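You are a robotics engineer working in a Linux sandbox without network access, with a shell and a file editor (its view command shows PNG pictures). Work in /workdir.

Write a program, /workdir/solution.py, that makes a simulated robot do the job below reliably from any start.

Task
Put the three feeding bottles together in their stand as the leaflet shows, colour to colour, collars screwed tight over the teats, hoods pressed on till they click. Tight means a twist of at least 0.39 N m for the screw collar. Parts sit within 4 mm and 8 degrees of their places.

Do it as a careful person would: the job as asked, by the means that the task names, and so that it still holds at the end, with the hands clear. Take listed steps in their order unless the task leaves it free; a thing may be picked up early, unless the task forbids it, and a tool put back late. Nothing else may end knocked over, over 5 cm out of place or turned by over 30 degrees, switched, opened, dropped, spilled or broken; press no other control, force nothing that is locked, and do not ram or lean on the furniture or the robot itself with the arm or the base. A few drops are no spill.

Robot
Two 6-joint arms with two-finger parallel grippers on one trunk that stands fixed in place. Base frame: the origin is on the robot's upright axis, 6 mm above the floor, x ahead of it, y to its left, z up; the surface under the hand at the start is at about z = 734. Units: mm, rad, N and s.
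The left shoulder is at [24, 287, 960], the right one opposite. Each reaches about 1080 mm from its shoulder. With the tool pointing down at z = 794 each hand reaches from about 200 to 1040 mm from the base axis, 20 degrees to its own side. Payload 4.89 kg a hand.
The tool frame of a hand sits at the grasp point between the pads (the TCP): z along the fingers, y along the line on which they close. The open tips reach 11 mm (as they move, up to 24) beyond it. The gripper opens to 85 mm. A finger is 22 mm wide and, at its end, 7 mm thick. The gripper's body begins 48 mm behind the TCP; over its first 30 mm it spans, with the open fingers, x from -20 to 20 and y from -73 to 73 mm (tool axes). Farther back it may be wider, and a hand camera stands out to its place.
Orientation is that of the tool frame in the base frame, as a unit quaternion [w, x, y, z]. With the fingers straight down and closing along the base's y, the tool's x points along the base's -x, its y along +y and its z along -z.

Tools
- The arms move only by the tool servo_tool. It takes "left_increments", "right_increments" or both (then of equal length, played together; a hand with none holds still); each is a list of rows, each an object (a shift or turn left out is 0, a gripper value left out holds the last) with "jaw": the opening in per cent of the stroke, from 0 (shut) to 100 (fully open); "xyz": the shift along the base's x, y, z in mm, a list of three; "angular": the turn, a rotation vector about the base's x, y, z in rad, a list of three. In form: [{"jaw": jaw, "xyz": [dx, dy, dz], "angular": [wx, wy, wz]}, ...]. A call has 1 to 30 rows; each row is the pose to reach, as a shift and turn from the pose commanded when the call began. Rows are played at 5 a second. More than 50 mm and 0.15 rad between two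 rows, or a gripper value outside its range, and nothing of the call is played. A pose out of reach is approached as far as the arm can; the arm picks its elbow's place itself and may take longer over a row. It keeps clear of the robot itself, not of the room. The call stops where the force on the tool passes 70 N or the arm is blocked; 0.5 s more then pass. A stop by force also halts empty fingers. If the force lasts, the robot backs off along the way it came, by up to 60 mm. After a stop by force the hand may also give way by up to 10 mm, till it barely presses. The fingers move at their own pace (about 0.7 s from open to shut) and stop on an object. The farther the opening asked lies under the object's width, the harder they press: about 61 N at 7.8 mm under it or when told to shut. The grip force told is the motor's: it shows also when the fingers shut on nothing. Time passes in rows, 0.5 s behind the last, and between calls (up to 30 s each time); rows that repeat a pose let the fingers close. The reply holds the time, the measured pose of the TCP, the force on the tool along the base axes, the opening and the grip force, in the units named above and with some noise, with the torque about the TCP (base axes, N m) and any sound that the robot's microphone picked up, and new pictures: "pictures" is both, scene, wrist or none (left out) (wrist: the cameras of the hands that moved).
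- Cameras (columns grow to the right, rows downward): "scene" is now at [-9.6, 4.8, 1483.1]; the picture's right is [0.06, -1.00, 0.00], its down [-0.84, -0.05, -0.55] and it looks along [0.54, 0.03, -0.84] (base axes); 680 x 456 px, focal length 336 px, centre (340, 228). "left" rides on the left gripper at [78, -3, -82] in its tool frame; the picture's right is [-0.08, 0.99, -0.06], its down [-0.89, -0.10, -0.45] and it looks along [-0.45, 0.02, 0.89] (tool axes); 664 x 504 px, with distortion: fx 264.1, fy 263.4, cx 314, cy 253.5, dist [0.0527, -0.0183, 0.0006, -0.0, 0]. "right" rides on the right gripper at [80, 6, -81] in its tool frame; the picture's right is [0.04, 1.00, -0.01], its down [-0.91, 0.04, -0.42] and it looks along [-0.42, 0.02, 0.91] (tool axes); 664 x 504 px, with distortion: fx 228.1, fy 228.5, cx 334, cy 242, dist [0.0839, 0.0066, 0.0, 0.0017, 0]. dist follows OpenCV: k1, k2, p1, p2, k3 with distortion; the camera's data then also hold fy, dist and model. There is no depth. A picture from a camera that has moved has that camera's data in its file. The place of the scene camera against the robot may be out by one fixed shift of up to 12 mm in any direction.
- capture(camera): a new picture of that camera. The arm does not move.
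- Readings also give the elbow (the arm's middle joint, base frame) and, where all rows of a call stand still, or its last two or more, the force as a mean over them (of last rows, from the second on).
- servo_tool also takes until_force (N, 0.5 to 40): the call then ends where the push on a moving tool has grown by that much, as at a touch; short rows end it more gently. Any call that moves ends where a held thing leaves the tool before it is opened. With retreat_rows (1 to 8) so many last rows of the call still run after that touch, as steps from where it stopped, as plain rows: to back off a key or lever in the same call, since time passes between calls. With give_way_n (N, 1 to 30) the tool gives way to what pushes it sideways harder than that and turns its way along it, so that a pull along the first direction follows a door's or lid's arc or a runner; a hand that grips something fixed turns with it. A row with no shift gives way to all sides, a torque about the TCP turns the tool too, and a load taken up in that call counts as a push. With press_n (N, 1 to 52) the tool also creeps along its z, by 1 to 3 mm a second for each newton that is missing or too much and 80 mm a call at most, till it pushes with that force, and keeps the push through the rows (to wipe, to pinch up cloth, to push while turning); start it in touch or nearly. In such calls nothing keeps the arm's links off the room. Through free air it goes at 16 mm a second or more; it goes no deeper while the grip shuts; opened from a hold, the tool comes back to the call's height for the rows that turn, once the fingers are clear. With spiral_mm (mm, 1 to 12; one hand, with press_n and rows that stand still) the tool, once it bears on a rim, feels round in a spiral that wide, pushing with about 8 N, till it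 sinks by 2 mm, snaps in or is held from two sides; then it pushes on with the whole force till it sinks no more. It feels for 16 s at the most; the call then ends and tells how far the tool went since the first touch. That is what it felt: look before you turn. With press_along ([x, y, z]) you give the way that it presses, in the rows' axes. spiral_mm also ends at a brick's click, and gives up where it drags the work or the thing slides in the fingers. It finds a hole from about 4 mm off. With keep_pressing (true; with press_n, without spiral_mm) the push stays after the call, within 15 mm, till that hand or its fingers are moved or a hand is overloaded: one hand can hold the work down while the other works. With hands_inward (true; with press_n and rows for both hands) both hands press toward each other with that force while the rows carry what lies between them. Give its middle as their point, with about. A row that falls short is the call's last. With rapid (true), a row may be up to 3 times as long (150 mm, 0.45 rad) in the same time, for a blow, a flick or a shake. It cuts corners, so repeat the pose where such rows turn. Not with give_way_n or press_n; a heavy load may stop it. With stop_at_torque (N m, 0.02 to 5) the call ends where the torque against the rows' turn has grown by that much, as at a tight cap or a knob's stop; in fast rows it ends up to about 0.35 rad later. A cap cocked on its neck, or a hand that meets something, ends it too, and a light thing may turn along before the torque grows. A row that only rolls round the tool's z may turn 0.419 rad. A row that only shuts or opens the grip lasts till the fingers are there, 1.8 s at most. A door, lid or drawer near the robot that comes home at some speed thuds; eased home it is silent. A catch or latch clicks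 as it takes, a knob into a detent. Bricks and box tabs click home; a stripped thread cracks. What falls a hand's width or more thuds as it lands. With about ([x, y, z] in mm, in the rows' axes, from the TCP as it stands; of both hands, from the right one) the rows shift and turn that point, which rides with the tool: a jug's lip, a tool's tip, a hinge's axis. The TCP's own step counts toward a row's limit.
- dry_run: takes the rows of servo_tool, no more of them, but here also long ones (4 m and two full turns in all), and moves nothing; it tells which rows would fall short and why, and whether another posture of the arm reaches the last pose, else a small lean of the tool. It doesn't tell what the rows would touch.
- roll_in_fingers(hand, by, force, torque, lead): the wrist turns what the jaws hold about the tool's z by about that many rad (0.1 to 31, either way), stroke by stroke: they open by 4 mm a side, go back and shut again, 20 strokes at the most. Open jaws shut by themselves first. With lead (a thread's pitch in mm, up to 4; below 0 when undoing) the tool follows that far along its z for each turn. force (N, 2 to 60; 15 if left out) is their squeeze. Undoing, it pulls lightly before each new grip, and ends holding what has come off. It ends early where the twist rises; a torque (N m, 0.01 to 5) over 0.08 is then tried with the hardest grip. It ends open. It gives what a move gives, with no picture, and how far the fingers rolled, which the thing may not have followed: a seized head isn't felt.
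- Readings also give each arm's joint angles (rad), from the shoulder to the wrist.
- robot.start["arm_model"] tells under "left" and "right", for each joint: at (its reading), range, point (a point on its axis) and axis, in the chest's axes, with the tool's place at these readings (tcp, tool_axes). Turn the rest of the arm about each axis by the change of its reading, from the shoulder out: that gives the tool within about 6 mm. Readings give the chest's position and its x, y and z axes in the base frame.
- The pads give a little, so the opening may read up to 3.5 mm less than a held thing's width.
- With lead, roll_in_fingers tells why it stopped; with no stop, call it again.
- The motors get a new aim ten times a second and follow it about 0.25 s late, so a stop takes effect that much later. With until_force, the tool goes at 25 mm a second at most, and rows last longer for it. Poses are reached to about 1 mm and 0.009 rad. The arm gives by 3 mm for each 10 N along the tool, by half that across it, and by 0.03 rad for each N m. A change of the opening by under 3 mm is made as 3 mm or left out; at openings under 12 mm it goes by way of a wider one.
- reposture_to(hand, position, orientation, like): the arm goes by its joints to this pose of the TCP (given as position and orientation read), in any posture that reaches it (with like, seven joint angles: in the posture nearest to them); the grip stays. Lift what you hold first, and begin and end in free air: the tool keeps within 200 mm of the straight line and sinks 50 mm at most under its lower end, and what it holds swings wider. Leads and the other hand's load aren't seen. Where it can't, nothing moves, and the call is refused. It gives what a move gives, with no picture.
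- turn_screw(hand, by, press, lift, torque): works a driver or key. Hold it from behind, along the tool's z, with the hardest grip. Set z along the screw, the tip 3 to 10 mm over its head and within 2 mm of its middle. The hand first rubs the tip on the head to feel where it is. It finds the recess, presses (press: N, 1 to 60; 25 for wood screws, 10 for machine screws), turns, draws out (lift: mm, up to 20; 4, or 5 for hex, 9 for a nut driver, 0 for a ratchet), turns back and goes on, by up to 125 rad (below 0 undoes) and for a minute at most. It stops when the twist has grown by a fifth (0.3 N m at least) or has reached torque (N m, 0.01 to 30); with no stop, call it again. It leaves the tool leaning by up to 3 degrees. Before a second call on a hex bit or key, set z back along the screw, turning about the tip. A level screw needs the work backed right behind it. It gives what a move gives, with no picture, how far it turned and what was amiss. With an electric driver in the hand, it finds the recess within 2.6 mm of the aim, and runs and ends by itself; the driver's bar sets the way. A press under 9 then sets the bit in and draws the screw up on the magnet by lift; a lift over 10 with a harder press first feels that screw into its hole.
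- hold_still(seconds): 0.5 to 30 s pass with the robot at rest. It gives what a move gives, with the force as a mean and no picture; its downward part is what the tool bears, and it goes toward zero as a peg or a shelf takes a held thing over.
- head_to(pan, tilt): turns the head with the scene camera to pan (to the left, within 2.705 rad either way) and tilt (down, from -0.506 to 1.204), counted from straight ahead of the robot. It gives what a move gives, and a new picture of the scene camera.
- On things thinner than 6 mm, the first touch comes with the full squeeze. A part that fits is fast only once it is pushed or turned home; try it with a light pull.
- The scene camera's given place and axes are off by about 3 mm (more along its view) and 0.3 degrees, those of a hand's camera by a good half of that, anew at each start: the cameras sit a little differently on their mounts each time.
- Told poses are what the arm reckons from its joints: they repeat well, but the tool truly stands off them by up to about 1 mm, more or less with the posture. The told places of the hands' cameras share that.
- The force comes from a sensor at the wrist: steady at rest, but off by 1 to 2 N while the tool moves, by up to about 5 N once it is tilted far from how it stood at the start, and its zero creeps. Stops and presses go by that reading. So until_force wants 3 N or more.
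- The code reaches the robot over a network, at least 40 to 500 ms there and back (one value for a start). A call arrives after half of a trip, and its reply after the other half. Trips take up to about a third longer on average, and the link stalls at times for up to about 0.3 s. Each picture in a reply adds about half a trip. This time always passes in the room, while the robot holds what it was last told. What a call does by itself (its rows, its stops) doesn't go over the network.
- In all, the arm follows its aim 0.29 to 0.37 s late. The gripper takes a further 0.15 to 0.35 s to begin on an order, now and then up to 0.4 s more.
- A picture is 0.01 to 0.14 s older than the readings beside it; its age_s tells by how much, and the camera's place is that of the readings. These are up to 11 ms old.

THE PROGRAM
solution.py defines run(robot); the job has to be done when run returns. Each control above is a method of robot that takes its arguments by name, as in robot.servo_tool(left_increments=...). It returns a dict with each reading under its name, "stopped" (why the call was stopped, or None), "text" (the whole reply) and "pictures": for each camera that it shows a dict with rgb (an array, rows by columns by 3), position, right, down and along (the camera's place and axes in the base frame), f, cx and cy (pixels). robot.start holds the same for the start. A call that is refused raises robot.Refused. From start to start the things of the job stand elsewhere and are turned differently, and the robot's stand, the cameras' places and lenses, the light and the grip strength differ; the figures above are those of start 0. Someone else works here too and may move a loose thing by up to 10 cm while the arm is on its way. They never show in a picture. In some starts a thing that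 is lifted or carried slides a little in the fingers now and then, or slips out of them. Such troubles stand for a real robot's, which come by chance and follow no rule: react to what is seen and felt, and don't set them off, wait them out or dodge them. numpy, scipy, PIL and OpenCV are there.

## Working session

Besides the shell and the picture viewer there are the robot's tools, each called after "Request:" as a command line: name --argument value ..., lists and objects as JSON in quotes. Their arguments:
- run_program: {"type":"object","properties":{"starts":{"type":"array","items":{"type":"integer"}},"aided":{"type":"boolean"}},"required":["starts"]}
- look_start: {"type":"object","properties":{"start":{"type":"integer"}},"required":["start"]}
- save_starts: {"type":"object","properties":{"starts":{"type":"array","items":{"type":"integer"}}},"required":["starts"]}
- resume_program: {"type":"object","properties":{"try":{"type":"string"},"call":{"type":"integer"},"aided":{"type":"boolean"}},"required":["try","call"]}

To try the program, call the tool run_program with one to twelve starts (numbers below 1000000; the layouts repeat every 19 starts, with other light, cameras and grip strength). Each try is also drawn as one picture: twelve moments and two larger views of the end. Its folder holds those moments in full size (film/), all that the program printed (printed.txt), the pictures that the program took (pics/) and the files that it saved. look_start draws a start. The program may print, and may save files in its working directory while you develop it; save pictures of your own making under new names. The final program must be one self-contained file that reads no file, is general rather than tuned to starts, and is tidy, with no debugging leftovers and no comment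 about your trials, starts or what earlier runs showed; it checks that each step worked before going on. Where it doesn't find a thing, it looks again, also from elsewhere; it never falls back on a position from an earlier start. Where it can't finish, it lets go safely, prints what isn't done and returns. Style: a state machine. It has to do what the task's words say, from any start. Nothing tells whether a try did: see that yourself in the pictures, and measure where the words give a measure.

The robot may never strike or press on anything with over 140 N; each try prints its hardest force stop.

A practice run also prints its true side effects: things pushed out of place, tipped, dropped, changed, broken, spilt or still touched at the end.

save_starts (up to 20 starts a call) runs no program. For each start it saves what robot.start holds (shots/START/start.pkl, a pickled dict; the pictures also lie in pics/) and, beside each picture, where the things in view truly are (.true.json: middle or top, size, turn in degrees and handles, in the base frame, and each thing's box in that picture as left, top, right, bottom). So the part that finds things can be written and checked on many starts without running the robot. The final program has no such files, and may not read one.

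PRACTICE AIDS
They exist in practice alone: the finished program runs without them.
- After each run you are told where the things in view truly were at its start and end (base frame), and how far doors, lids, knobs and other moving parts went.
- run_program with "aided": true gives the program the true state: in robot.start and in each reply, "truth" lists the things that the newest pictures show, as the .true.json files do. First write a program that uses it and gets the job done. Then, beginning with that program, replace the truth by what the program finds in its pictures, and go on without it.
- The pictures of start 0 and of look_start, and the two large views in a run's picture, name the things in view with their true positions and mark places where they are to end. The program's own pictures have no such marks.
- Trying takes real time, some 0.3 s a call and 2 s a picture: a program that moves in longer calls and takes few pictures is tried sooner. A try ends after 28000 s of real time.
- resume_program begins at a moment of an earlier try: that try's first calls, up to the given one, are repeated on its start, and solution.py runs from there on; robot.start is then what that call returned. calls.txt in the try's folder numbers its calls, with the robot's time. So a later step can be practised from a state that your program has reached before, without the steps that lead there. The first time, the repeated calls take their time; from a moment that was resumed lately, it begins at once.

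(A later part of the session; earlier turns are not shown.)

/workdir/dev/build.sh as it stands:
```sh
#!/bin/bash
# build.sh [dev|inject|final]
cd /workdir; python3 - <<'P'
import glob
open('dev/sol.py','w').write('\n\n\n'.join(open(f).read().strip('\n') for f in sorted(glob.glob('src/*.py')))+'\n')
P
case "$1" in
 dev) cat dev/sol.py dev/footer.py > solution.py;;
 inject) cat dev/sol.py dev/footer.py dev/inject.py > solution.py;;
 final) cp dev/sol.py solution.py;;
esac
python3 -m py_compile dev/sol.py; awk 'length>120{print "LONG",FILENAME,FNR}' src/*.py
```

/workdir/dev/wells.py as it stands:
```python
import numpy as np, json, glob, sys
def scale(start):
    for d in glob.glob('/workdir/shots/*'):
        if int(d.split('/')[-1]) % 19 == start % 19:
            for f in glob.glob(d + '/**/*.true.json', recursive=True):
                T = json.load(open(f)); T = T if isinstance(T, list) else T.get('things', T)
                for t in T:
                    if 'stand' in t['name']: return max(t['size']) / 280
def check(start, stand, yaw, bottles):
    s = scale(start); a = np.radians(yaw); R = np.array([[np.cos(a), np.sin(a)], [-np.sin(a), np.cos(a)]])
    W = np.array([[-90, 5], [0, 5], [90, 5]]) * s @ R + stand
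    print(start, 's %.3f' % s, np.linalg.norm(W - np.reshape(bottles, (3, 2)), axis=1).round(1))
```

Request:
run_program --starts '[7008]'

```text
start 7008: the program ran to its end; ended at 1211 s after 597 calls; force stops 0; side effects: none; picture: runs/036_start7008/film.png
truly, at the start (base frame, mm): bottle stand middle [441.0, 117.0, 752.0], turned -178.0 degrees; feeding bottle middle [330.0, 232.0, 784.0], turned 0.0 degrees; latex teat middle [434.0, 367.0, 761.0], turned -120.0 degrees; feeding bottle middle [596.0, 410.0, 784.0], turned 49.0 degrees; latex teat middle [441.0, -203.0, 761.0], turned -162.0 degrees; feeding bottle middle [534.0, 473.0, 784.0], turned 50.0 degrees; latex teat middle [650.0, -218.0, 761.0], turned -90.0 degrees; screw collar middle [311.0, -33.0, 749.0], turned -102.0 degrees; teat hood middle [520.0, 274.0, 761.0], turned -41.0 degrees; screw collar middle [515.0, -51.0, 749.0], turned -149.0 degrees; teat hood middle [372.0, 387.0, 761.0], turned 119.0 degrees; screw collar middle [499.0, -253.0, 749.0], turned 152.0 degrees; teat hood middle [456.0, 15.0, 761.0], turned -74.0 degrees; bottle leaflet middle [774.0, 100.0, 872.0], turned -74.0 degrees
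truly, at the end (base frame, mm): bottle stand middle [441.0, 117.0, 752.0], turned -178.0 degrees; feeding bottle middle [529.0, 114.0, 790.0], turned -29.0 degrees; feeding bottle middle [443.0, 110.0, 790.0], turned 12.0 degrees; feeding bottle middle [355.0, 107.0, 790.0], turned -1.0 degrees; screw collar middle [529.0, 114.0, 836.0], turned -95.0 degrees; teat hood middle [529.0, 114.0, 864.0], turned -61.0 degrees; screw collar middle [443.0, 110.0, 836.0], turned -163.0 degrees; teat hood middle [443.0, 110.0, 864.0], turned 84.0 degrees; screw collar middle [355.0, 107.0, 836.0], turned 140.0 degrees; teat hood middle [355.0, 107.0, 864.0], turned -154.0 degrees
pick: the pink bottle is not where it was
Done.
```

```bash
cd /workdir && python3 dev/audit.py 036; cat dev/nips.py; python3 dev/nips.py 036 | cut -c1-400; python3 dev/nips.py 033 | cut -c1-260; cp runs/032_start616/solution.py solution.py
```

```text
036_start7008 ['0.95', '0.92', '0.96'] snaps 3 off 1.8 63: the pink bottle is not where it was
import sys,glob,pickle,numpy as np
for d in sorted(sum((glob.glob(f'/workdir/runs/{r}*') for r in sys.argv[1:]),[])):
    s,rec=pickle.load(open(d+'/rec.pkl','rb')); print('##',d.split('/')[-1]); line='';still=[];tot=0;j0=None;innip=False
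    for n,(name,k,r) in enumerate(rec,1):
        if name!='servo_tool': continue
        h='left' if 'left_increments' in k else 'right'; rows=k[h+'_increments']; T=r[h+'_torque'][2]; j=r[h+'_joint angles'][6]
        if innip and rows==[{'xyz':[0.0,0.0,0.0]}] and not 'pictures' in k: still.append(T); continue
        if still: line+='(%.2f~%.2f)'%(np.mean(still),np.std(still)); still=[]
        if k.get('stop_at_torque')==0.3:
            pj=rec[n-2][2][h+'_joint angles'][6]; tot+=abs(j-pj)
            line+=' [%d %.1f%s]'%(n,tot,'S' if r['stopped'] else '') if (r['stopped'] or abs(T)>.2) else ''
        elif rows==[{'angular':[0.0,0.0,-0.03]}]: innip=True; tot+=.03; line+=' %.1f'%T
        else:
            innip=False
            if 'pictures' in k and line: print(line,'total %.2f'%tot); line='';tot=0
## 036_start7008
 [293 12.9S] 0.1 0.7(0.63~0.05) 1.0(0.97~0.03) total 13.04
 [364 12.8S] 0.2 0.3 0.7(0.68~0.14) 0.7(0.78~0.19) 1.1(0.74~0.11) 1.1(0.81~0.10) 1.1(0.77~0.26) 0.8(0.57~0.08) 0.9(0.76~0.18) 1.2(0.81~0.11) 1.1(0.91~0.14) total 13.15
 [491 13.2S] 0.1 0.4 1.1(0.97~0.09) total 13.32
## 033_start618
 [273 12.0S] -0.0 0.4 0.9(0.78~0.05) 0.9(0.72~0.11) 1.1(0.83~0.09) 1.1(0.90~0.06) total 12.20
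 [353 11.8S] 0.3 0.6(0.47~0.14) 0.8(0.78~0.04) 0.8(0.24~0.28) 0.0 0.7(0.59~0.11) 0.6(0.30~0.24) 0.6(0.46~0.08) 0.6(0.63~0.08) 0.8(0.69~0.16) 0.9(0.86~0.15) total 12.18
 [462 12.3S] -0.1 0.6(0.52~0.04) 0.6(0.53~0.05) 0.6(0.49~0.11) 0.6(0.57~0.03) 0.5 0.7(0.57~0.05) 0.8(0.69~0.06) 0.9(0.75~0.10) 1.0(0.93~0.06) total 12.56
## 033_start619
 [264 11.5S] 0.3 0.4 0.9(0.97~0.10) total 11.57
 [326 12.4S] -0.1 0.3 0.9(0.71~0.10) 0.9(0.72~0.13) 1.2(0.81~0.03) 0.9(0.87~0.18) 1.0(0.78~0.18) 1.2(0.85~0.23) 0.8(0.72~0.17) 1.3(0.83~0.21) 0.8(0.50~0.19) 0.9(0.55~0.14) [392 12.8S] 0.7(0.45~0.11) 0.9(0.92~0.10) total 12.88
 [457 12.1S] 0.1 0.8(0.90~0.29) total 12.18
## 033_start620
 [263 14.8S] -0.0 0.6(0.53~0.11) 1.1(0.82~0.15) 1.3(0.97~0.07) total 14.88
 [340 14.3S] 0.1 0.1 0.1 -0.0 0.1 0.2 0.4 0.4 1.1(0.53~0.22) 1.3(0.37~0.18) 0.5 0.7(0.22~0.17) [371 14.9S] -0.6 0.4 0.5 1.4(-0.11~0.77) -0.5 0.4 1.6(0.94~0.31) total 15.07
 [461 14.4S] 0.7(0.49~0.14) 0.8(0.79~0.08) 1.2(0.79~0.20) 1.3(0.96~0.16) total 14.55
## 033_start621
 [271 11.2S] 0.1 0.5 1.0(0.82~0.15) 1.3(1.06~0.19) total 11.30
 [334 11.2S] 0.0 0.8(0.45~0.07) 0.7(0.50~0.14) 0.8(0.63~0.14) 0.8(0.58~0.28) 0.8(0.53~0.25) 0.9(0.49~0.22) 0.7(0.48~0.24) 0.9(0.58~0.09) 0.7(0.49~0.16) 0.8(0.32~0.14) 0.6(0.65~0.17) [405 11.6S] -0.1 0.5 1.1(0.72~0.08) 0.6(0.57~0.23) 1.0(0.87~0.19) 1.3(0.85~0.1
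 [529 11.0S] 0.1 0.8(0.57~0.09) 0.9(0.80~0.09) 1.2(1.02~0.05) total 11.15
## 033_start622
 [312 14.4S] 0.1 0.1 0.1 0.2 0.0 0.1 0.5(0.14~0.06) 0.6(0.64~0.06) 0.9(0.74~0.06) 1.0(0.87~0.09) total 14.73
 [406 15.5S] 0.7(0.52~0.25) 1.0(0.75~0.25) 1.1(1.01~0.24) total 15.61
 [486 15.6S] 0.4 0.9(0.90~0.14) total 15.67
## 033_start623
 [294 13.2S] 0.2 0.1 0.3 0.0 0.9(0.78~0.05) 1.2(1.18~0.04) total 13.42
 [370 12.8S] 0.8(0.45~0.29) 1.2(0.61~0.31) 0.8(0.36~0.27) 0.0 0.0 0.0 0.0 0.6(0.65~0.33) 1.3(0.94~0.17) total 13.05
 [462 12.9S] 0.1 0.1 0.0 0.0 0.5 0.1 0.0 0.1 0.1 0.1 0.2 0.2 [478 13.2S] 0.1 0.2 0.2 0.2 0.3 0.1 0.1 0.6(0.48~0.14) 1.1(0.80~0.25) 1.4(1.27~0.10) total 13.53
## 033_start624
 [266 12.7S] 0.2 0.7(0.65~0.02) 1.0(0.90~0.03) total 12.81
 [337 12.8S] 0.4 0.8(0.55~0.16) 1.1(0.55~0.25) 0.4 0.8(0.43~0.25) 0.5(0.45~0.16) 0.8(0.60~0.15) 0.9(0.59~0.12) 0.7(0.63~0.08) 0.6(0.79~0.12) 0.8(0.89~0.08) total 13.10
 [464 13.2S] 0.6(0.42~0.13) 0.8(0.76~0.08) 1.4(1.14~0.15) total 13.28
## 033_start625
 [276 15.1S] 0.1 0.6(0.46~0.03) 0.8(0.66~0.07) 1.0(0.83~0.07) 1.2(0.99~0.12) total 15.26
 [364 15.4S] 0.3 0.3 0.3 0.3 -0.0 -0.0 0.7(0.47~0.10) 0.7(0.53~0.28) 0.1 0.5 0.7(0.60~0.46) 0.6(0.91~0.39) total 15.77
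 [457 15.5S] 0.2 0.7(0.69~0.02) 1.0(0.77~0.14) 0.8(0.41~0.11) 1.1(1.00~0.07) total 15.62
## 033_start626
 [281 15.2S] 0.5 0.8(0.67~0.10) 1.0(0.77~0.11) 1.1(0.94~0.13) total 15.27
 [381 15.2S] -0.5 -0.1 -0.0 0.2 0.9(0.03~0.31) 0.4 0.6(0.59~0.12) 1.1(0.71~0.06) 1.5(1.00~0.32) total 15.50
 [472 15.6S] 0.0 0.3 1.5(1.46~0.42) total 15.70
```

Request:
resume_program --try "035_start7008" --call 644 --aided true

```text
start 7008: the program ran to its end; ended at 1401 s after 128 calls; force stops 0; side effects: wr teat green is still touched; wr collar green is still touched; picture: runs/037_start7008/film.png
truly, at the start (base frame, mm): bottle stand middle [441.0, 117.0, 752.0], turned -178.0 degrees; feeding bottle middle [330.0, 232.0, 784.0], turned 0.0 degrees; latex teat middle [434.0, 367.0, 761.0], turned -120.0 degrees; feeding bottle middle [596.0, 410.0, 784.0], turned 49.0 degrees; latex teat middle [441.0, -203.0, 761.0], turned -162.0 degrees; feeding bottle middle [534.0, 473.0, 784.0], turned 50.0 degrees; latex teat middle [650.0, -218.0, 761.0], turned -90.0 degrees; screw collar middle [311.0, -33.0, 749.0], turned -102.0 degrees; teat hood middle [520.0, 274.0, 761.0], turned -41.0 degrees; screw collar middle [515.0, -51.0, 749.0], turned -149.0 degrees; teat hood middle [372.0, 387.0, 761.0], turned 119.0 degrees; screw collar middle [499.0, -253.0, 749.0], turned 152.0 degrees; teat hood middle [456.0, 15.0, 761.0], turned -74.0 degrees; bottle leaflet middle [774.0, 100.0, 872.0], turned -74.0 degrees
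truly, at the end (base frame, mm): bottle stand middle [445.0, 117.0, 752.0], turned -178.0 degrees; feeding bottle middle [531.0, 115.0, 790.0], turned 3.0 degrees; latex teat middle [448.0, 113.0, 852.0], turned 169.0 degrees; feeding bottle middle [447.0, 113.0, 790.0], turned 31.0 degrees; latex teat middle [532.0, 115.0, 852.0], turned -127.0 degrees; feeding bottle middle [357.0, 109.0, 790.0], turned 1.0 degrees; latex teat middle [345.0, 108.0, 844.0], turned -80.0 degrees; screw collar middle [531.0, 115.0, 836.0], turned -98.0 degrees; teat hood middle [520.0, 274.0, 761.0], turned -41.0 degrees; screw collar middle [447.0, 113.0, 836.0], turned -149.0 degrees; teat hood middle [372.0, 387.0, 761.0], turned 119.0 degrees; screw collar middle [321.0, 85.0, 883.0], turned 139.0 degrees; teat hood middle [456.0, 15.0, 761.0], turned -74.0 degrees; bottle leaflet middle [774.0, 100.0, 872.0], turned -74.0 degrees
```

```bash
cd /workdir && bash dev/build.sh final; cut -c1-220 runs/037_start7008/exp.txt; ls runs/037_start7008/film; ls runs/037_start7008/pics | grep png | tr '\n' ' '
```

```text
start t1209 j7 0.208 yaw 168.1 z 882.1 mean 0.20 sd 0.00 collar [] bottle [] rel None
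waited t1305 j7 0.209 yaw 168.2 z 884.4 mean 0.25 sd 0.00 collar [] bottle [] rel None
gripped t1313 j7 0.209 yaw 167.8 z 884.0 mean 0.01 sd 0.00 collar [] bottle [] rel None
fw 0.030 first 0.03 Txy [0.06, -0.11] F [-0.9, -1.3, 5.8] t1318 j7 0.173 yaw 166.0 z 882.7 mean 0.03 sd 0.00 collar [] bottle [] rel None
fw 0.060 first 0.03 Txy [-0.03, -0.14] F [-1.3, -0.7, 5.2] t1323 j7 0.139 yaw 164.0 z 882.8 mean 0.03 sd 0.00 collar [] bottle [] rel None
fw 0.090 first 0.03 Txy [-0.03, -0.16] F [-1.3, -0.8, 5.6] t1328 j7 0.110 yaw 162.5 z 882.9 mean 0.03 sd 0.00 collar [] bottle [] rel None
fw 0.120 first 0.04 Txy [0.03, -0.18] F [-1.5, -1.4, 5.8] t1333 j7 0.082 yaw 160.9 z 882.9 mean 0.03 sd 0.00 collar [] bottle [] rel None
fw 0.150 first 0.05 Txy [-0.01, -0.1] F [-0.2, -1.3, 9.6] t1337 j7 0.048 yaw 158.8 z 884.9 mean 0.02 sd 0.01 collar [] bottle [] rel None
fw 0.180 first 0.01 Txy [-0.07, -0.15] F [-0.4, -1.0, 9.6] t1342 j7 0.017 yaw 157.4 z 884.4 mean 0.01 sd 0.02 collar [] bottle [] rel None
fw 0.210 first 0.05 Txy [-0.08, -0.12] F [-0.3, -0.9, 9.1] t1347 j7 -0.016 yaw 155.4 z 884.4 mean 0.01 sd 0.02 collar [] bottle [] rel None
fw 0.240 first 0.03 Txy [0.0, -0.11] F [0.2, -1.1, 8.7] t1352 j7 -0.044 yaw 153.9 z 884.2 mean 0.00 sd 0.01 collar [] bottle [] rel None
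fw 0.270 first 0.04 Txy [0.01, -0.2] F [-0.5, -0.9, 7.0] t1357 j7 -0.072 yaw 152.2 z 884.0 mean 0.01 sd 0.01 collar [] bottle [] rel None
fw 0.300 first 0.03 Txy [-0.01, -0.17] F [0.0, 0.6, 6.6] t1362 j7 -0.102 yaw 150.7 z 883.9 mean 0.01 sd 0.01 collar [] bottle [] rel None
bk 0.260 first -0.01 Txy [-0.04, -0.12] F [-0.3, 0.3, 5.5] t1366 j7 -0.067 yaw 152.6 z 883.0 mean -0.01 sd 0.00 collar [] bottle [] rel None
bk 0.220 first 0.03 Txy [0.0, -0.16] F [-0.5, 0.5, 6.9] t1370 j7 -0.021 yaw 155.2 z 883.0 mean 0.00 sd 0.00 collar [] bottle [] rel None
bk 0.180 first 0.00 Txy [0.04, -0.2] F [-0.2, 0.7, 5.5] t1374 j7 0.015 yaw 157.1 z 883.1 mean 0.01 sd 0.01 collar [] bottle [] rel None
bk 0.140 first 0.00 Txy [0.03, -0.12] F [0.0, 0.0, 4.4] t1378 j7 0.056 yaw 159.4 z 883.3 mean 0.00 sd 0.02 collar [] bottle [] rel None
bk 0.100 first -0.02 Txy [0.02, -0.15] F [-0.9, 0.9, 5.2] t1381 j7 0.103 yaw 162.0 z 883.1 mean 0.01 sd 0.00 collar [] bottle [] rel None
bk 0.060 first 0.01 Txy [0.01, -0.15] F [-1.3, 1.1, 4.8] t1385 j7 0.138 yaw 164.0 z 882.8 mean 0.01 sd 0.01 collar [] bottle [] rel None
bk 0.020 first 0.02 Txy [0.09, -0.12] F [-0.5, 0.1, 2.0] t1389 j7 0.185 yaw 166.7 z 881.4 mean 0.01 sd 0.00 collar [] bottle [] rel None
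bk -0.020 first 0.02 Txy [0.04, -0.19] F [-1.0, 0.3, 1.8] t1393 j7 0.222 yaw 168.6 z 881.2 mean 0.02 sd 0.00 collar [] bottle [] rel None
bk -0.060 first 0.00 Txy [0.06, -0.17] F [-1.0, 0.2, 1.1] t1397 j7 0.267 yaw 171.2 z 881.8 mean 0.01 sd 0.00 collar [] bottle [] rel None
bk -0.100 first 0.00 Txy [0.04, -0.08] F [-0.4, 0.4, 1.8] t1401 j7 0.304 yaw 173.2 z 881.3 mean 0.00 sd 0.00 collar [] bottle [] rel None
00_0s.png
01_43s.png
02_106s.png
03_148s.png
04_209s.png
05_324s.png
06_461s.png
07_713s.png
08_836s.png
09_982s.png
10_1207s.png
11_1401s.png
706_left.png 714_left.png 722_left.png 728_left.png 734_left.png 740_left.png 746_left.png 752_left.png 759_left.png 765_left.png 771_left.png 777_left.png 783_left.png 788_left.png 793_left.png 798_left.png 803_left.png 808_left.png 813_left.png 818_left.png 823_left.png 828_left.png 833_left.png 
```

View /workdir/runs/037_start7008/film.png

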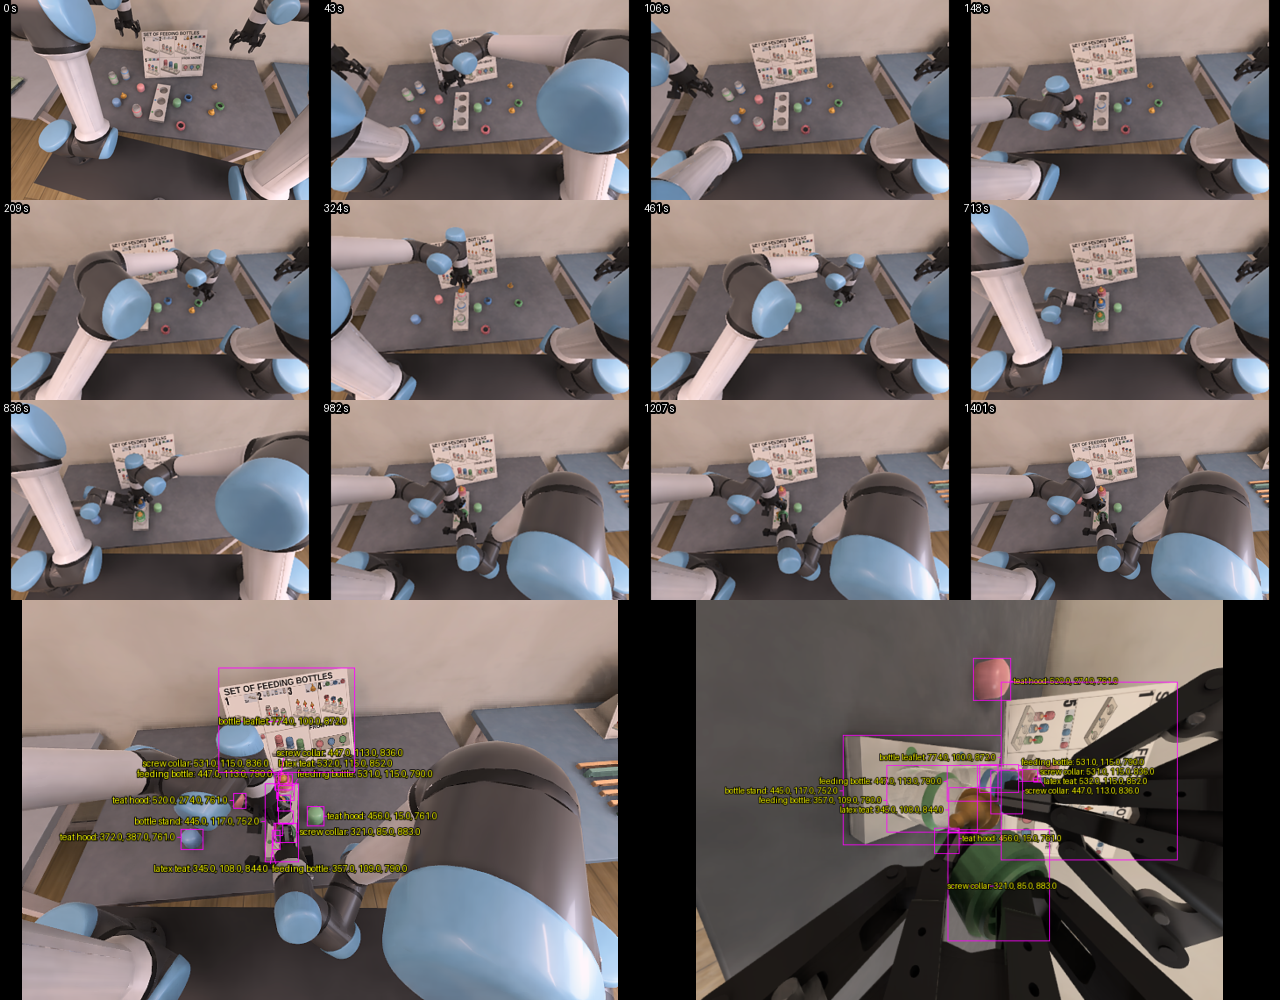

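```bash
cd /workdir && cmp solution.py keep/solution_033_final.py && echo final-in-place
```

```text
final-in-place
```

Request:
run_program --starts '[7011,7012,7013,7014,7015,7016,7017,7018,7019,7020]'

```text
start 7011: the program ran to its end; ended at 1259 s after 615 calls; force stops 0; side effects: none; picture: runs/038_start7011/film.png
truly, at the start (base frame, mm): bottle stand middle [534.0, 12.0, 748.0], turned 172.0 degrees; feeding bottle middle [672.0, 296.0, 782.0], turned -142.0 degrees; latex teat middle [550.0, 357.0, 757.0], turned -112.0 degrees; feeding bottle middle [339.0, 105.0, 782.0], turned 34.0 degrees; latex teat middle [301.0, -246.0, 757.0], turned 156.0 degrees; feeding bottle middle [439.0, 453.0, 782.0], turned -79.0 degrees; latex teat middle [424.0, 200.0, 757.0], turned -118.0 degrees; screw collar middle [291.0, -327.0, 745.0], turned -127.0 degrees; teat hood middle [617.0, 125.0, 757.0], turned -6.0 degrees; screw collar middle [552.0, -280.0, 745.0], turned 87.0 degrees; teat hood middle [414.0, -285.0, 757.0], turned -34.0 degrees; screw collar middle [580.0, -211.0, 745.0], turned 10.0 degrees; teat hood middle [408.0, -178.0, 757.0], turned 141.0 degrees; bottle leaflet middle [840.0, 25.0, 866.0], turned -105.0 degrees
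truly, at the end (base frame, mm): bottle stand middle [535.0, 12.0, 748.0], turned 172.0 degrees; feeding bottle middle [626.0, -6.0, 788.0], turned -175.0 degrees; latex teat middle [442.0, 21.0, 854.0], turned -170.0 degrees; feeding bottle middle [536.0, 7.0, 788.0], turned 31.0 degrees; latex teat middle [625.0, -7.0, 854.0], turned 148.0 degrees; feeding bottle middle [443.0, 20.0, 788.0], turned -153.0 degrees; latex teat middle [536.0, 6.0, 854.0], turned -138.0 degrees; screw collar middle [626.0, -6.0, 837.0], turned 148.0 degrees; teat hood middle [626.0, -6.0, 866.0], turned -22.0 degrees; screw collar middle [536.0, 7.0, 837.0], turned 25.0 degrees; teat hood middle [536.0, 7.0, 866.0], turned 3.0 degrees; screw collar middle [443.0, 20.0, 837.0], turned -114.0 degrees; teat hood middle [443.0, 20.0, 866.0], turned 147.0 degrees
Done.

start 7012: the program ran to its end; ended at 1329 s after 580 calls; force stops 0; side effects: none; picture: runs/038_start7012/film.png
truly, at the start (base frame, mm): bottle stand middle [446.0, 92.0, 760.0], turned 77.0 degrees; feeding bottle middle [389.0, 454.0, 794.0], turned 86.0 degrees; latex teat middle [609.0, 7.0, 770.0], turned -46.0 degrees; feeding bottle middle [648.0, 58.0, 794.0], turned 127.0 degrees; latex teat middle [331.0, 362.0, 770.0], turned 156.0 degrees; feeding bottle middle [503.0, 325.0, 794.0], turned -166.0 degrees; latex teat middle [458.0, -253.0, 770.0], turned -55.0 degrees; screw collar middle [646.0, -325.0, 758.0], turned 166.0 degrees; teat hood middle [699.0, 433.0, 770.0], turned -83.0 degrees; screw collar middle [553.0, -142.0, 758.0], turned 130.0 degrees; teat hood middle [330.0, 123.0, 770.0], turned -144.0 degrees; screw collar middle [339.0, -237.0, 758.0], turned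 126.0 degrees; teat hood middle [448.0, -342.0, 770.0], turned -4.0 degrees; bottle leaflet middle [813.0, 119.0, 884.0], turned -84.0 degrees
truly, at the end (base frame, mm): bottle stand middle [446.0, 91.0, 760.0], turned 77.0 degrees; feeding bottle middle [421.0, 2.0, 801.0], turned 20.0 degrees; feeding bottle middle [441.0, 93.0, 801.0], turned 84.0 degrees; feeding bottle middle [463.0, 183.0, 801.0], turned -180.0 degrees; screw collar middle [421.0, 2.0, 849.0], turned 9.0 degrees; teat hood middle [421.0, 2.0, 879.0], turned -157.0 degrees; screw collar middle [441.0, 93.0, 849.0], turned -60.0 degrees; teat hood middle [441.0, 93.0, 879.0], turned -157.0 degrees; screw collar middle [463.0, 183.0, 849.0], turned -50.0 degrees; teat hood middle [463.0, 183.0, 879.0], turned 65.0 degrees
Done.

start 7013: the program ran to its end; ended at 1147 s after 536 calls; force stops 0; side effects: none; picture: runs/038_start7013/film.png
truly, at the start (base frame, mm): bottle stand middle [762.0, -149.0, 749.0], turned -80.0 degrees; feeding bottle middle [855.0, 15.0, 781.0], turned -166.0 degrees; latex teat middle [617.0, 53.0, 758.0], turned -78.0 degrees; feeding bottle middle [725.0, 44.0, 781.0], turned 98.0 degrees; latex teat middle [647.0, -110.0, 758.0], turned 95.0 degrees; feeding bottle middle [675.0, 263.0, 781.0], turned 8.0 degrees; latex teat middle [641.0, 180.0, 758.0], turned 65.0 degrees; screw collar middle [763.0, -343.0, 747.0], turned 164.0 degrees; teat hood middle [703.0, -420.0, 758.0], turned -5.0 degrees; screw collar middle [628.0, -268.0, 747.0], turned -42.0 degrees; teat hood middle [733.0, -511.0, 758.0], turned 72.0 degrees; screw collar middle [822.0, -559.0, 747.0], turned -120.0 degrees; teat hood middle [557.0,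 249.0, 758.0], turned -88.0 degrees
truly, at the end (base frame, mm): bottle stand middle [762.0, -148.0, 749.0], turned -80.0 degrees; feeding bottle middle [751.0, -64.0, 787.0], turned 175.0 degrees; latex teat middle [766.0, -148.0, 848.0], turned -104.0 degrees; feeding bottle middle [767.0, -148.0, 787.0], turned 77.0 degrees; feeding bottle middle [781.0, -232.0, 787.0], turned -60.0 degrees; screw collar middle [751.0, -64.0, 832.0], turned 125.0 degrees; teat hood middle [751.0, -64.0, 859.0], turned 42.0 degrees; screw collar middle [767.0, -148.0, 832.0], turned -18.0 degrees; teat hood middle [767.0, -148.0, 859.0], turned 142.0 degrees; screw collar middle [781.0, -232.0, 832.0], turned -160.0 degrees; teat hood middle [781.0, -232.0, 859.0], turned -169.0 degrees
pick: the blue hood is not where it was
Done.

start 7014: the program ran to its end; ended at 1210 s after 590 calls; force stops 0; side effects: none; picture: runs/038_start7014/film.png
truly, at the start (base frame, mm): bottle stand middle [562.0, -122.0, 758.0], turned -43.0 degrees; feeding bottle middle [475.0, 310.0, 793.0], turned 0.0 degrees; latex teat middle [421.0, 153.0, 768.0], turned -149.0 degrees; feeding bottle middle [650.0, 335.0, 793.0], turned -18.0 degrees; latex teat middle [399.0, 18.0, 768.0], turned 3.0 degrees; feeding bottle middle [685.0, 70.0, 793.0], turned -169.0 degrees; latex teat middle [726.0, 208.0, 768.0], turned -48.0 degrees; screw collar middle [428.0, -299.0, 756.0], turned 140.0 degrees; teat hood middle [366.0, -438.0, 768.0], turned -15.0 degrees; screw collar middle [338.0, -296.0, 756.0], turned -51.0 degrees; teat hood middle [489.0, -556.0, 768.0], turned 143.0 degrees; screw collar middle [555.0, -369.0, 756.0], turned 53.0 degrees; teat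 hood middle [514.0, 170.0, 768.0], turned 124.0 degrees; bottle leaflet middle [847.0, -181.0, 876.0], turned -104.0 degrees
truly, at the end (base frame, mm): bottle stand middle [562.0, -122.0, 758.0], turned -43.0 degrees; feeding bottle middle [495.0, -55.0, 800.0], turned -54.0 degrees; latex teat middle [634.0, -183.0, 867.0], turned 175.0 degrees; feeding bottle middle [564.0, -118.0, 800.0], turned -61.0 degrees; latex teat middle [565.0, -119.0, 867.0], turned -14.0 degrees; feeding bottle middle [635.0, -183.0, 800.0], turned 160.0 degrees; screw collar middle [495.0, -55.0, 850.0], turned -158.0 degrees; teat hood middle [495.0, -55.0, 880.0], turned 17.0 degrees; screw collar middle [564.0, -118.0, 850.0], turned -1.0 degrees; teat hood middle [564.0, -118.0, 880.0], turned 175.0 degrees; screw collar middle [635.0, -183.0, 850.0], turned 122.0 degrees; teat hood middle [635.0, -183.0, 880.0], turned 82.0 degrees
Done.

start 7015: the program ran to its end; ended at 1361 s after 663 calls; force stops 0; side effects: none; picture: runs/038_start7015/film.png
truly, at the start (base frame, mm): bottle stand middle [657.0, -140.0, 751.0], turned -109.0 degrees; feeding bottle middle [733.0, 100.0, 784.0], turned -146.0 degrees; latex teat middle [453.0, -23.0, 760.0], turned 135.0 degrees; feeding bottle middle [527.0, 330.0, 784.0], turned 97.0 degrees; latex teat middle [554.0, 193.0, 760.0], turned -141.0 degrees; feeding bottle middle [636.0, 40.0, 784.0], turned -5.0 degrees; latex teat middle [624.0, -521.0, 760.0], turned -151.0 degrees; screw collar middle [485.0, -264.0, 749.0], turned 72.0 degrees; teat hood middle [643.0, -424.0, 760.0], turned 63.0 degrees; screw collar middle [421.0, -137.0, 749.0], turned -118.0 degrees; teat hood middle [468.0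, 74.0, 760.0], turned -120.0 degrees; screw collar middle [377.0, -270.0, 749.0], turned 112.0 degrees; teat hood middle [485.0, -168.0, 760.0], turned -3.0 degrees; bottle leaflet middle [890.0, -197.0, 880.0], turned -93.0 degrees
truly, at the end (base frame, mm): bottle stand middle [658.0, -139.0, 751.0], turned -109.0 degrees; feeding bottle middle [693.0, -57.0, 790.0], turned -142.0 degrees; latex teat middle [692.0, -57.0, 853.0], turned 108.0 degrees; feeding bottle middle [663.0, -141.0, 790.0], turned 30.0 degrees; latex teat middle [664.0, -141.0, 853.0], turned -173.0 degrees; feeding bottle middle [634.0, -225.0, 790.0], turned -56.0 degrees; screw collar middle [693.0, -57.0, 837.0], turned 91.0 degrees; teat hood middle [693.0, -57.0, 865.0], turned 104.0 degrees; screw collar middle [663.0, -141.0, 837.0], turned -70.0 degrees; teat hood middle [663.0, -141.0, 865.0], turned -139.0 degrees; screw collar middle [634.0, -225.0, 837.0], turned 165.0 degrees; teat hood middle [634.0, -225.0, 865.0], turned -14.0 degrees
pick: the pink hood is not where it was
Done.

start 7016: the program ran to its end; ended at 1534 s after 589 calls; force stops 0; side effects: none; picture: runs/038_start7016/film.png
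truly, at the start (base frame, mm): bottle stand middle [628.0, 132.0, 749.0], turned 72.0 degrees; feeding bottle middle [775.0, 97.0, 785.0], turned 61.0 degrees; latex teat middle [351.0, -336.0, 759.0], turned 92.0 degrees; feeding bottle middle [700.0, 314.0, 785.0], turned -12.0 degrees; latex teat middle [493.0, 205.0, 759.0], turned 156.0 degrees; feeding bottle middle [497.0, 69.0, 785.0], turned -41.0 degrees; latex teat middle [468.0, -68.0, 759.0], turned 86.0 degrees; screw collar middle [530.0, -126.0, 746.0], turned 76.0 degrees; teat hood middle [607.0, -284.0, 759.0], turned -73.0 degrees; screw collar middle [539.0, -331.0, 746.0], turned 26.0 degrees; teat hood middle [623.0, 373.0, 759.0], turned -28.0 degrees; screw collar middle [392.0, -123.0, 746.0], turned -69.0 degrees; teat hood middle [662.0, -158.0, 759.0], turned -158.0 degrees; bottle leaflet middle [935.0, -51.0, 877.0], turned -105.0 degrees
truly, at the end (base frame, mm): bottle stand middle [629.0, 130.0, 749.0], turned 72.0 degrees; feeding bottle middle [595.0, 41.0, 791.0], turned 38.0 degrees; latex teat middle [594.0, 41.0, 861.0], turned 146.0 degrees; feeding bottle middle [624.0, 132.0, 791.0], turned -32.0 degrees; feeding bottle middle [655.0, 224.0, 791.0], turned -12.0 degrees; screw collar middle [595.0, 41.0, 843.0], turned -15.0 degrees; teat hood middle [595.0, 41.0, 874.0], turned -50.0 degrees; screw collar middle [624.0, 132.0, 843.0], turned -56.0 degrees; teat hood middle [624.0, 132.0, 874.0], turned -17.0 degrees; screw collar middle [655.0, 224.0, 843.0], turned -126.0 degrees; teat hood middle [655.0, 224.0, 874.0], turned -124.0 degrees
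Done.

start 7017: the program ran to its end; ended at 1217 s after 560 calls; force stops 0; side effects: none; picture: runs/038_start7017/film.png
truly, at the start (base frame, mm): bottle stand middle [463.0, -178.0, 747.0], turned -110.0 degrees; feeding bottle middle [524.0, 260.0, 780.0], turned -93.0 degrees; latex teat middle [384.0, -351.0, 756.0], turned -85.0 degrees; feeding bottle middle [627.0, 129.0, 780.0], turned -140.0 degrees; latex teat middle [569.0, -2.0, 756.0], turned 87.0 degrees; feeding bottle middle [480.0, 94.0, 780.0], turned -148.0 degrees; latex teat middle [372.0, 46.0, 756.0], turned -167.0 degrees; screw collar middle [339.0, -263.0, 745.0], turned -118.0 degrees; teat hood middle [586.0, -281.0, 756.0], turned 156.0 degrees; screw collar middle [402.0, -56.0, 745.0], turned -175.0 degrees; teat hood middle [619.0, -204.0, 756.0], turned -34.0 degrees; teat hood middle [721.0, 167.0, 756.0], turned -95.0 degrees; bottle leaflet middle [812.0, -135.0, 872.0], turned -96.0 degrees
truly, at the end (base frame, mm): bottle stand middle [464.0, -177.0, 747.0], turned -110.0 degrees; feeding bottle middle [498.0, -97.0, 785.0], turned -162.0 degrees; feeding bottle middle [467.0, -178.0, 785.0], turned -176.0 degrees; feeding bottle middle [439.0, -262.0, 785.0], turned 178.0 degrees; screw collar middle [498.0, -97.0, 832.0], turned -165.0 degrees; teat hood middle [498.0, -97.0, 860.0], turned 151.0 degrees; screw collar middle [467.0, -178.0, 832.0], turned 115.0 degrees; teat hood middle [467.0, -178.0, 860.0], turned -24.0 degrees; screw collar middle [439.0, -262.0, 832.0], turned 70.0 degrees; teat hood middle [439.0, -262.0, 860.0], turned -144.0 degrees
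Done.

start 7018: the program ran to its end; ended at 1103 s after 552 calls; force stops 0; side effects: none; picture: runs/038_start7018/film.png
truly, at the start (base frame, mm): bottle stand middle [446.0, 81.0, 758.0], turned -76.0 degrees; feeding bottle middle [557.0, 323.0, 793.0], turned -61.0 degrees; latex teat middle [486.0, 451.0, 768.0], turned 32.0 degrees; feeding bottle middle [598.0, 194.0, 793.0], turned -19.0 degrees; latex teat middle [329.0, -124.0, 768.0], turned -55.0 degrees; feeding bottle middle [574.0, 115.0, 793.0], turned -142.0 degrees; latex teat middle [288.0, 161.0, 768.0], turned 117.0 degrees; screw collar middle [462.0, -298.0, 755.0], turned -141.0 degrees; teat hood middle [398.0, -171.0, 768.0], turned 34.0 degrees; screw collar middle [577.0, -222.0, 755.0], turned -12.0 degrees; teat hood middle [332.0, 256.0, 768.0], turned -63.0 degrees; screw collar middle [283.0, -34.0, 755.0], turned -72.0 degrees; teat hood middle [336.0, -365.0, 768.0], turned -82.0 degrees; bottle leaflet middle [789.0, 51.0, 875.0], turned -87.0 degrees
truly, at the end (base frame, mm): bottle stand middle [447.0, 81.0, 758.0], turned -76.0 degrees; feeding bottle middle [429.0, 175.0, 800.0], turned -70.0 degrees; feeding bottle middle [455.0, 82.0, 800.0], turned -84.0 degrees; latex teat middle [478.0, -11.0, 868.0], turned -36.0 degrees; feeding bottle middle [478.0, -10.0, 800.0], turned -160.0 degrees; screw collar middle [429.0, 175.0, 850.0], turned -90.0 degrees; teat hood middle [429.0, 175.0, 881.0], turned 70.0 degrees; screw collar middle [455.0, 82.0, 850.0], turned -11.0 degrees; teat hood middle [455.0, 82.0, 881.0], turned -80.0 degrees; screw collar middle [478.0, -10.0, 850.0], turned -85.0 degrees; teat hood middle [478.0, -10.0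, 881.0], turned -9.0 degrees
Done.

start 7019: the program ran to its end; ended at 1405 s after 645 calls; force stops 0; side effects: none; picture: runs/038_start7019/film.png
truly, at the start (base frame, mm): bottle stand middle [656.0, -30.0, 758.0], turned -84.0 degrees; feeding bottle middle [492.0, 143.0, 790.0], turned 89.0 degrees; latex teat middle [503.0, -264.0, 767.0], turned 103.0 degrees; feeding bottle middle [543.0, 319.0, 790.0], turned 58.0 degrees; latex teat middle [433.0, 176.0, 767.0], turned 63.0 degrees; feeding bottle middle [419.0, -116.0, 790.0], turned -124.0 degrees; latex teat middle [474.0, -41.0, 767.0], turned -63.0 degrees; screw collar middle [623.0, -431.0, 755.0], turned -33.0 degrees; teat hood middle [410.0, -290.0, 766.0], turned -157.0 degrees; screw collar middle [493.0, -534.0, 755.0], turned -164.0 degrees; teat hood middle [491.0, 218.0, 766.0], turned -32.0 degrees; screw collar middle [466.0, -341.0, 755.0], turned 7.0 degrees; teat hood middle [661.0, -283.0, 766.0], turned 93.0 degrees
truly, at the end (base frame, mm): bottle stand middle [657.0, -30.0, 758.0], turned -84.0 degrees; feeding bottle middle [654.0, 56.0, 796.0], turned 87.0 degrees; latex teat middle [653.0, 57.0, 859.0], turned 139.0 degrees; feeding bottle middle [662.0, -30.0, 796.0], turned 7.0 degrees; latex teat middle [662.0, -30.0, 859.0], turned 2.0 degrees; feeding bottle middle [671.0, -117.0, 796.0], turned -129.0 degrees; latex teat middle [671.0, -116.0, 859.0], turned -100.0 degrees; screw collar middle [654.0, 56.0, 843.0], turned -7.0 degrees; teat hood middle [654.0, 56.0, 870.0], turned -127.0 degrees; screw collar middle [662.0, -30.0, 843.0], turned -126.0 degrees; teat hood middle [662.0, -30.0, 870.0], turned -26.0 degrees; screw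 collar middle [671.0, -117.0, 843.0], turned 11.0 degrees; teat hood middle [671.0, -117.0, 870.0], turned 121.0 degrees
Done.

start 7020: the program ran to its end; ended at 1199 s after 498 calls; force stops 0; side effects: none; picture: runs/038_start7020/film.png
truly, at the start (base frame, mm): bottle stand middle [628.0, 19.0, 759.0], turned -77.0 degrees; feeding bottle middle [682.0, 325.0, 793.0], turned 92.0 degrees; latex teat middle [510.0, 19.0, 769.0], turned 23.0 degrees; feeding bottle middle [522.0, 277.0, 793.0], turned 135.0 degrees; latex teat middle [441.0, 312.0, 769.0], turned -2.0 degrees; feeding bottle middle [489.0, 102.0, 793.0], turned 26.0 degrees; latex teat middle [700.0, 178.0, 769.0], turned 25.0 degrees; screw collar middle [633.0, -454.0, 757.0], turned 24.0 degrees; teat hood middle [623.0, -265.0, 768.0], turned 146.0 degrees; screw collar middle [694.0, -179.0, 757.0], turned 107.0 degrees; teat hood middle [506.0, -91.0, 768.0], turned 41.0 degrees; screw collar middle [822.0, -114.0, 757.0], turned -165.0 degrees; teat hood middle [528.0, -311.0, 768.0], turned 61.0 degrees
truly, at the end (base frame, mm): bottle stand middle [628.0, 20.0, 759.0], turned -77.0 degrees; feeding bottle middle [611.0, 110.0, 800.0], turned 59.0 degrees; latex teat middle [655.0, -70.0, 866.0], turned 28.0 degrees; feeding bottle middle [632.0, 20.0, 800.0], turned 101.0 degrees; latex teat middle [612.0, 109.0, 866.0], turned -8.0 degrees; feeding bottle middle [655.0, -70.0, 800.0], turned 18.0 degrees; latex teat middle [633.0, 19.0, 866.0], turned 5.0 degrees; screw collar middle [611.0, 110.0, 849.0], turned 126.0 degrees; teat hood middle [611.0, 110.0, 878.0], turned -179.0 degrees; screw collar middle [632.0, 20.0, 849.0], turned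 126.0 degrees; teat hood middle [632.0, 20.0, 878.0], turned 84.0 degrees; screw collar middle [655.0, -70.0, 849.0], turned -97.0 degrees; teat hood middle [655.0, -70.0, 878.0], turned 95.0 degrees
Done.
```

```bash
cd /workdir; cd dev && python3 - <<'P'
from wells import check, scale
D={7011:((535,12),172,(626,-6,536,7,443,20),(788,837,866)),
7012:((446,91),77,(421,2,441,93,463,183),(801,849,879)),
7013:((762,-148),-80,(751,-64,767,-148,781,-232),(787,832,859)),
7014:((562,-122),-43,(495,-55,564,-118,635,-183),(800,850,880)),
7015:((658,-139),-109,(693,-57,663,-141,634,-225),(790,837,865)),
7016:((629,130),72,(595,41,624,132,655,224),(791,843,874)),
7017:((464,-177),-110,(498,-97,467,-178,439,-262),(785,832,860)),
7018:((447,81),-76,(429,175,455,82,478,-10),(800,850,881)),
7019:((657,-30),-84,(654,56,662,-30,671,-117),(796,843,870)),
7020:((628,20),-77,(611,110,632,20,655,-70),(800,849,878))}
for k,(st,y,b,z) in D.items():
    check(k,st,y,b); s=scale(k); print('     collar %+.1f hood %+.1f'%(z[1]-z[0]-48*s,z[2]-z[1]-29*s))
P
cd /workdir && python3 - <<'P'
import cv2,glob,numpy as np
ims=[]
for d in sorted(glob.glob('runs/035_*')+glob.glob('runs/038_*')):
    fs=sorted(glob.glob(d+'/pics/*.png'),key=lambda f:int(f.split('/')[-1].split('_')[0]))
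    im=cv2.resize(cv2.imread(fs[-2])[0:420,110:530],(300,300),interpolation=cv2.INTER_AREA); cv2.putText(im,d[-4:],(5,20),0,0.7,(0,255,255),2); ims.append(im)
cv2.imwrite('pics/ends.png',np.vstack([np.hstack(ims[i:i+5]) for i in range(0,20,5)]))
fs=sorted(glob.glob('runs/035_start7010/pics/*.png'),key=lambda f:int(f.split('/')[-1].split('_')[0]))[20:]
ims=[]
for f in fs:
    im=cv2.resize(cv2.imread(f),(150,114),interpolation=cv2.INTER_AREA); cv2.putText(im,f.split('/')[-1][:5],(2,12),0,0.4,(0,255,255),1); ims.append(im)
while len(ims)%11: ims.append(ims[0]*0)
cv2.imwrite('pics/all7010.png',np.vstack([np.hstack(ims[i:i+11]) for i in range(0,len(ims),11)]))
P
cmp solution.py runs/038_start7020/solution.py && cmp solution.py runs/035_start7001/solution.py && echo "solution.py is the file that ran"
```

```text
7011 s 1.014 [1.3 1.7 1. ]
     collar +0.3 hood -0.4
7012 s 1.018 [1.1 0.9 2.1]
     collar -0.9 hood +0.5
7013 s 0.943 [1.  0.9 1.3]
     collar -0.3 hood -0.3
7014 s 1.046 [2.  1.6 0.8]
     collar -0.2 hood -0.3
7015 s 0.979 [1.7 0.6 1.1]
     collar +0.0 hood -0.4
7016 s 1.071 [1.4 0.4 1.4]
     collar +0.6 hood -0.1
7017 s 0.968 [0.4 1.7 1.5]
     collar +0.5 hood -0.1
7018 s 1.057 [0.4 2.9 2.9]
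     collar -0.7 hood +0.3
7019 s 0.971 [2.  0.5 0.6]
     collar +0.4 hood -1.2
7020 s 1.025 [1.6 1.5 1.8]
     collar -0.2 hood -0.7
solution.py is the file that ran
```

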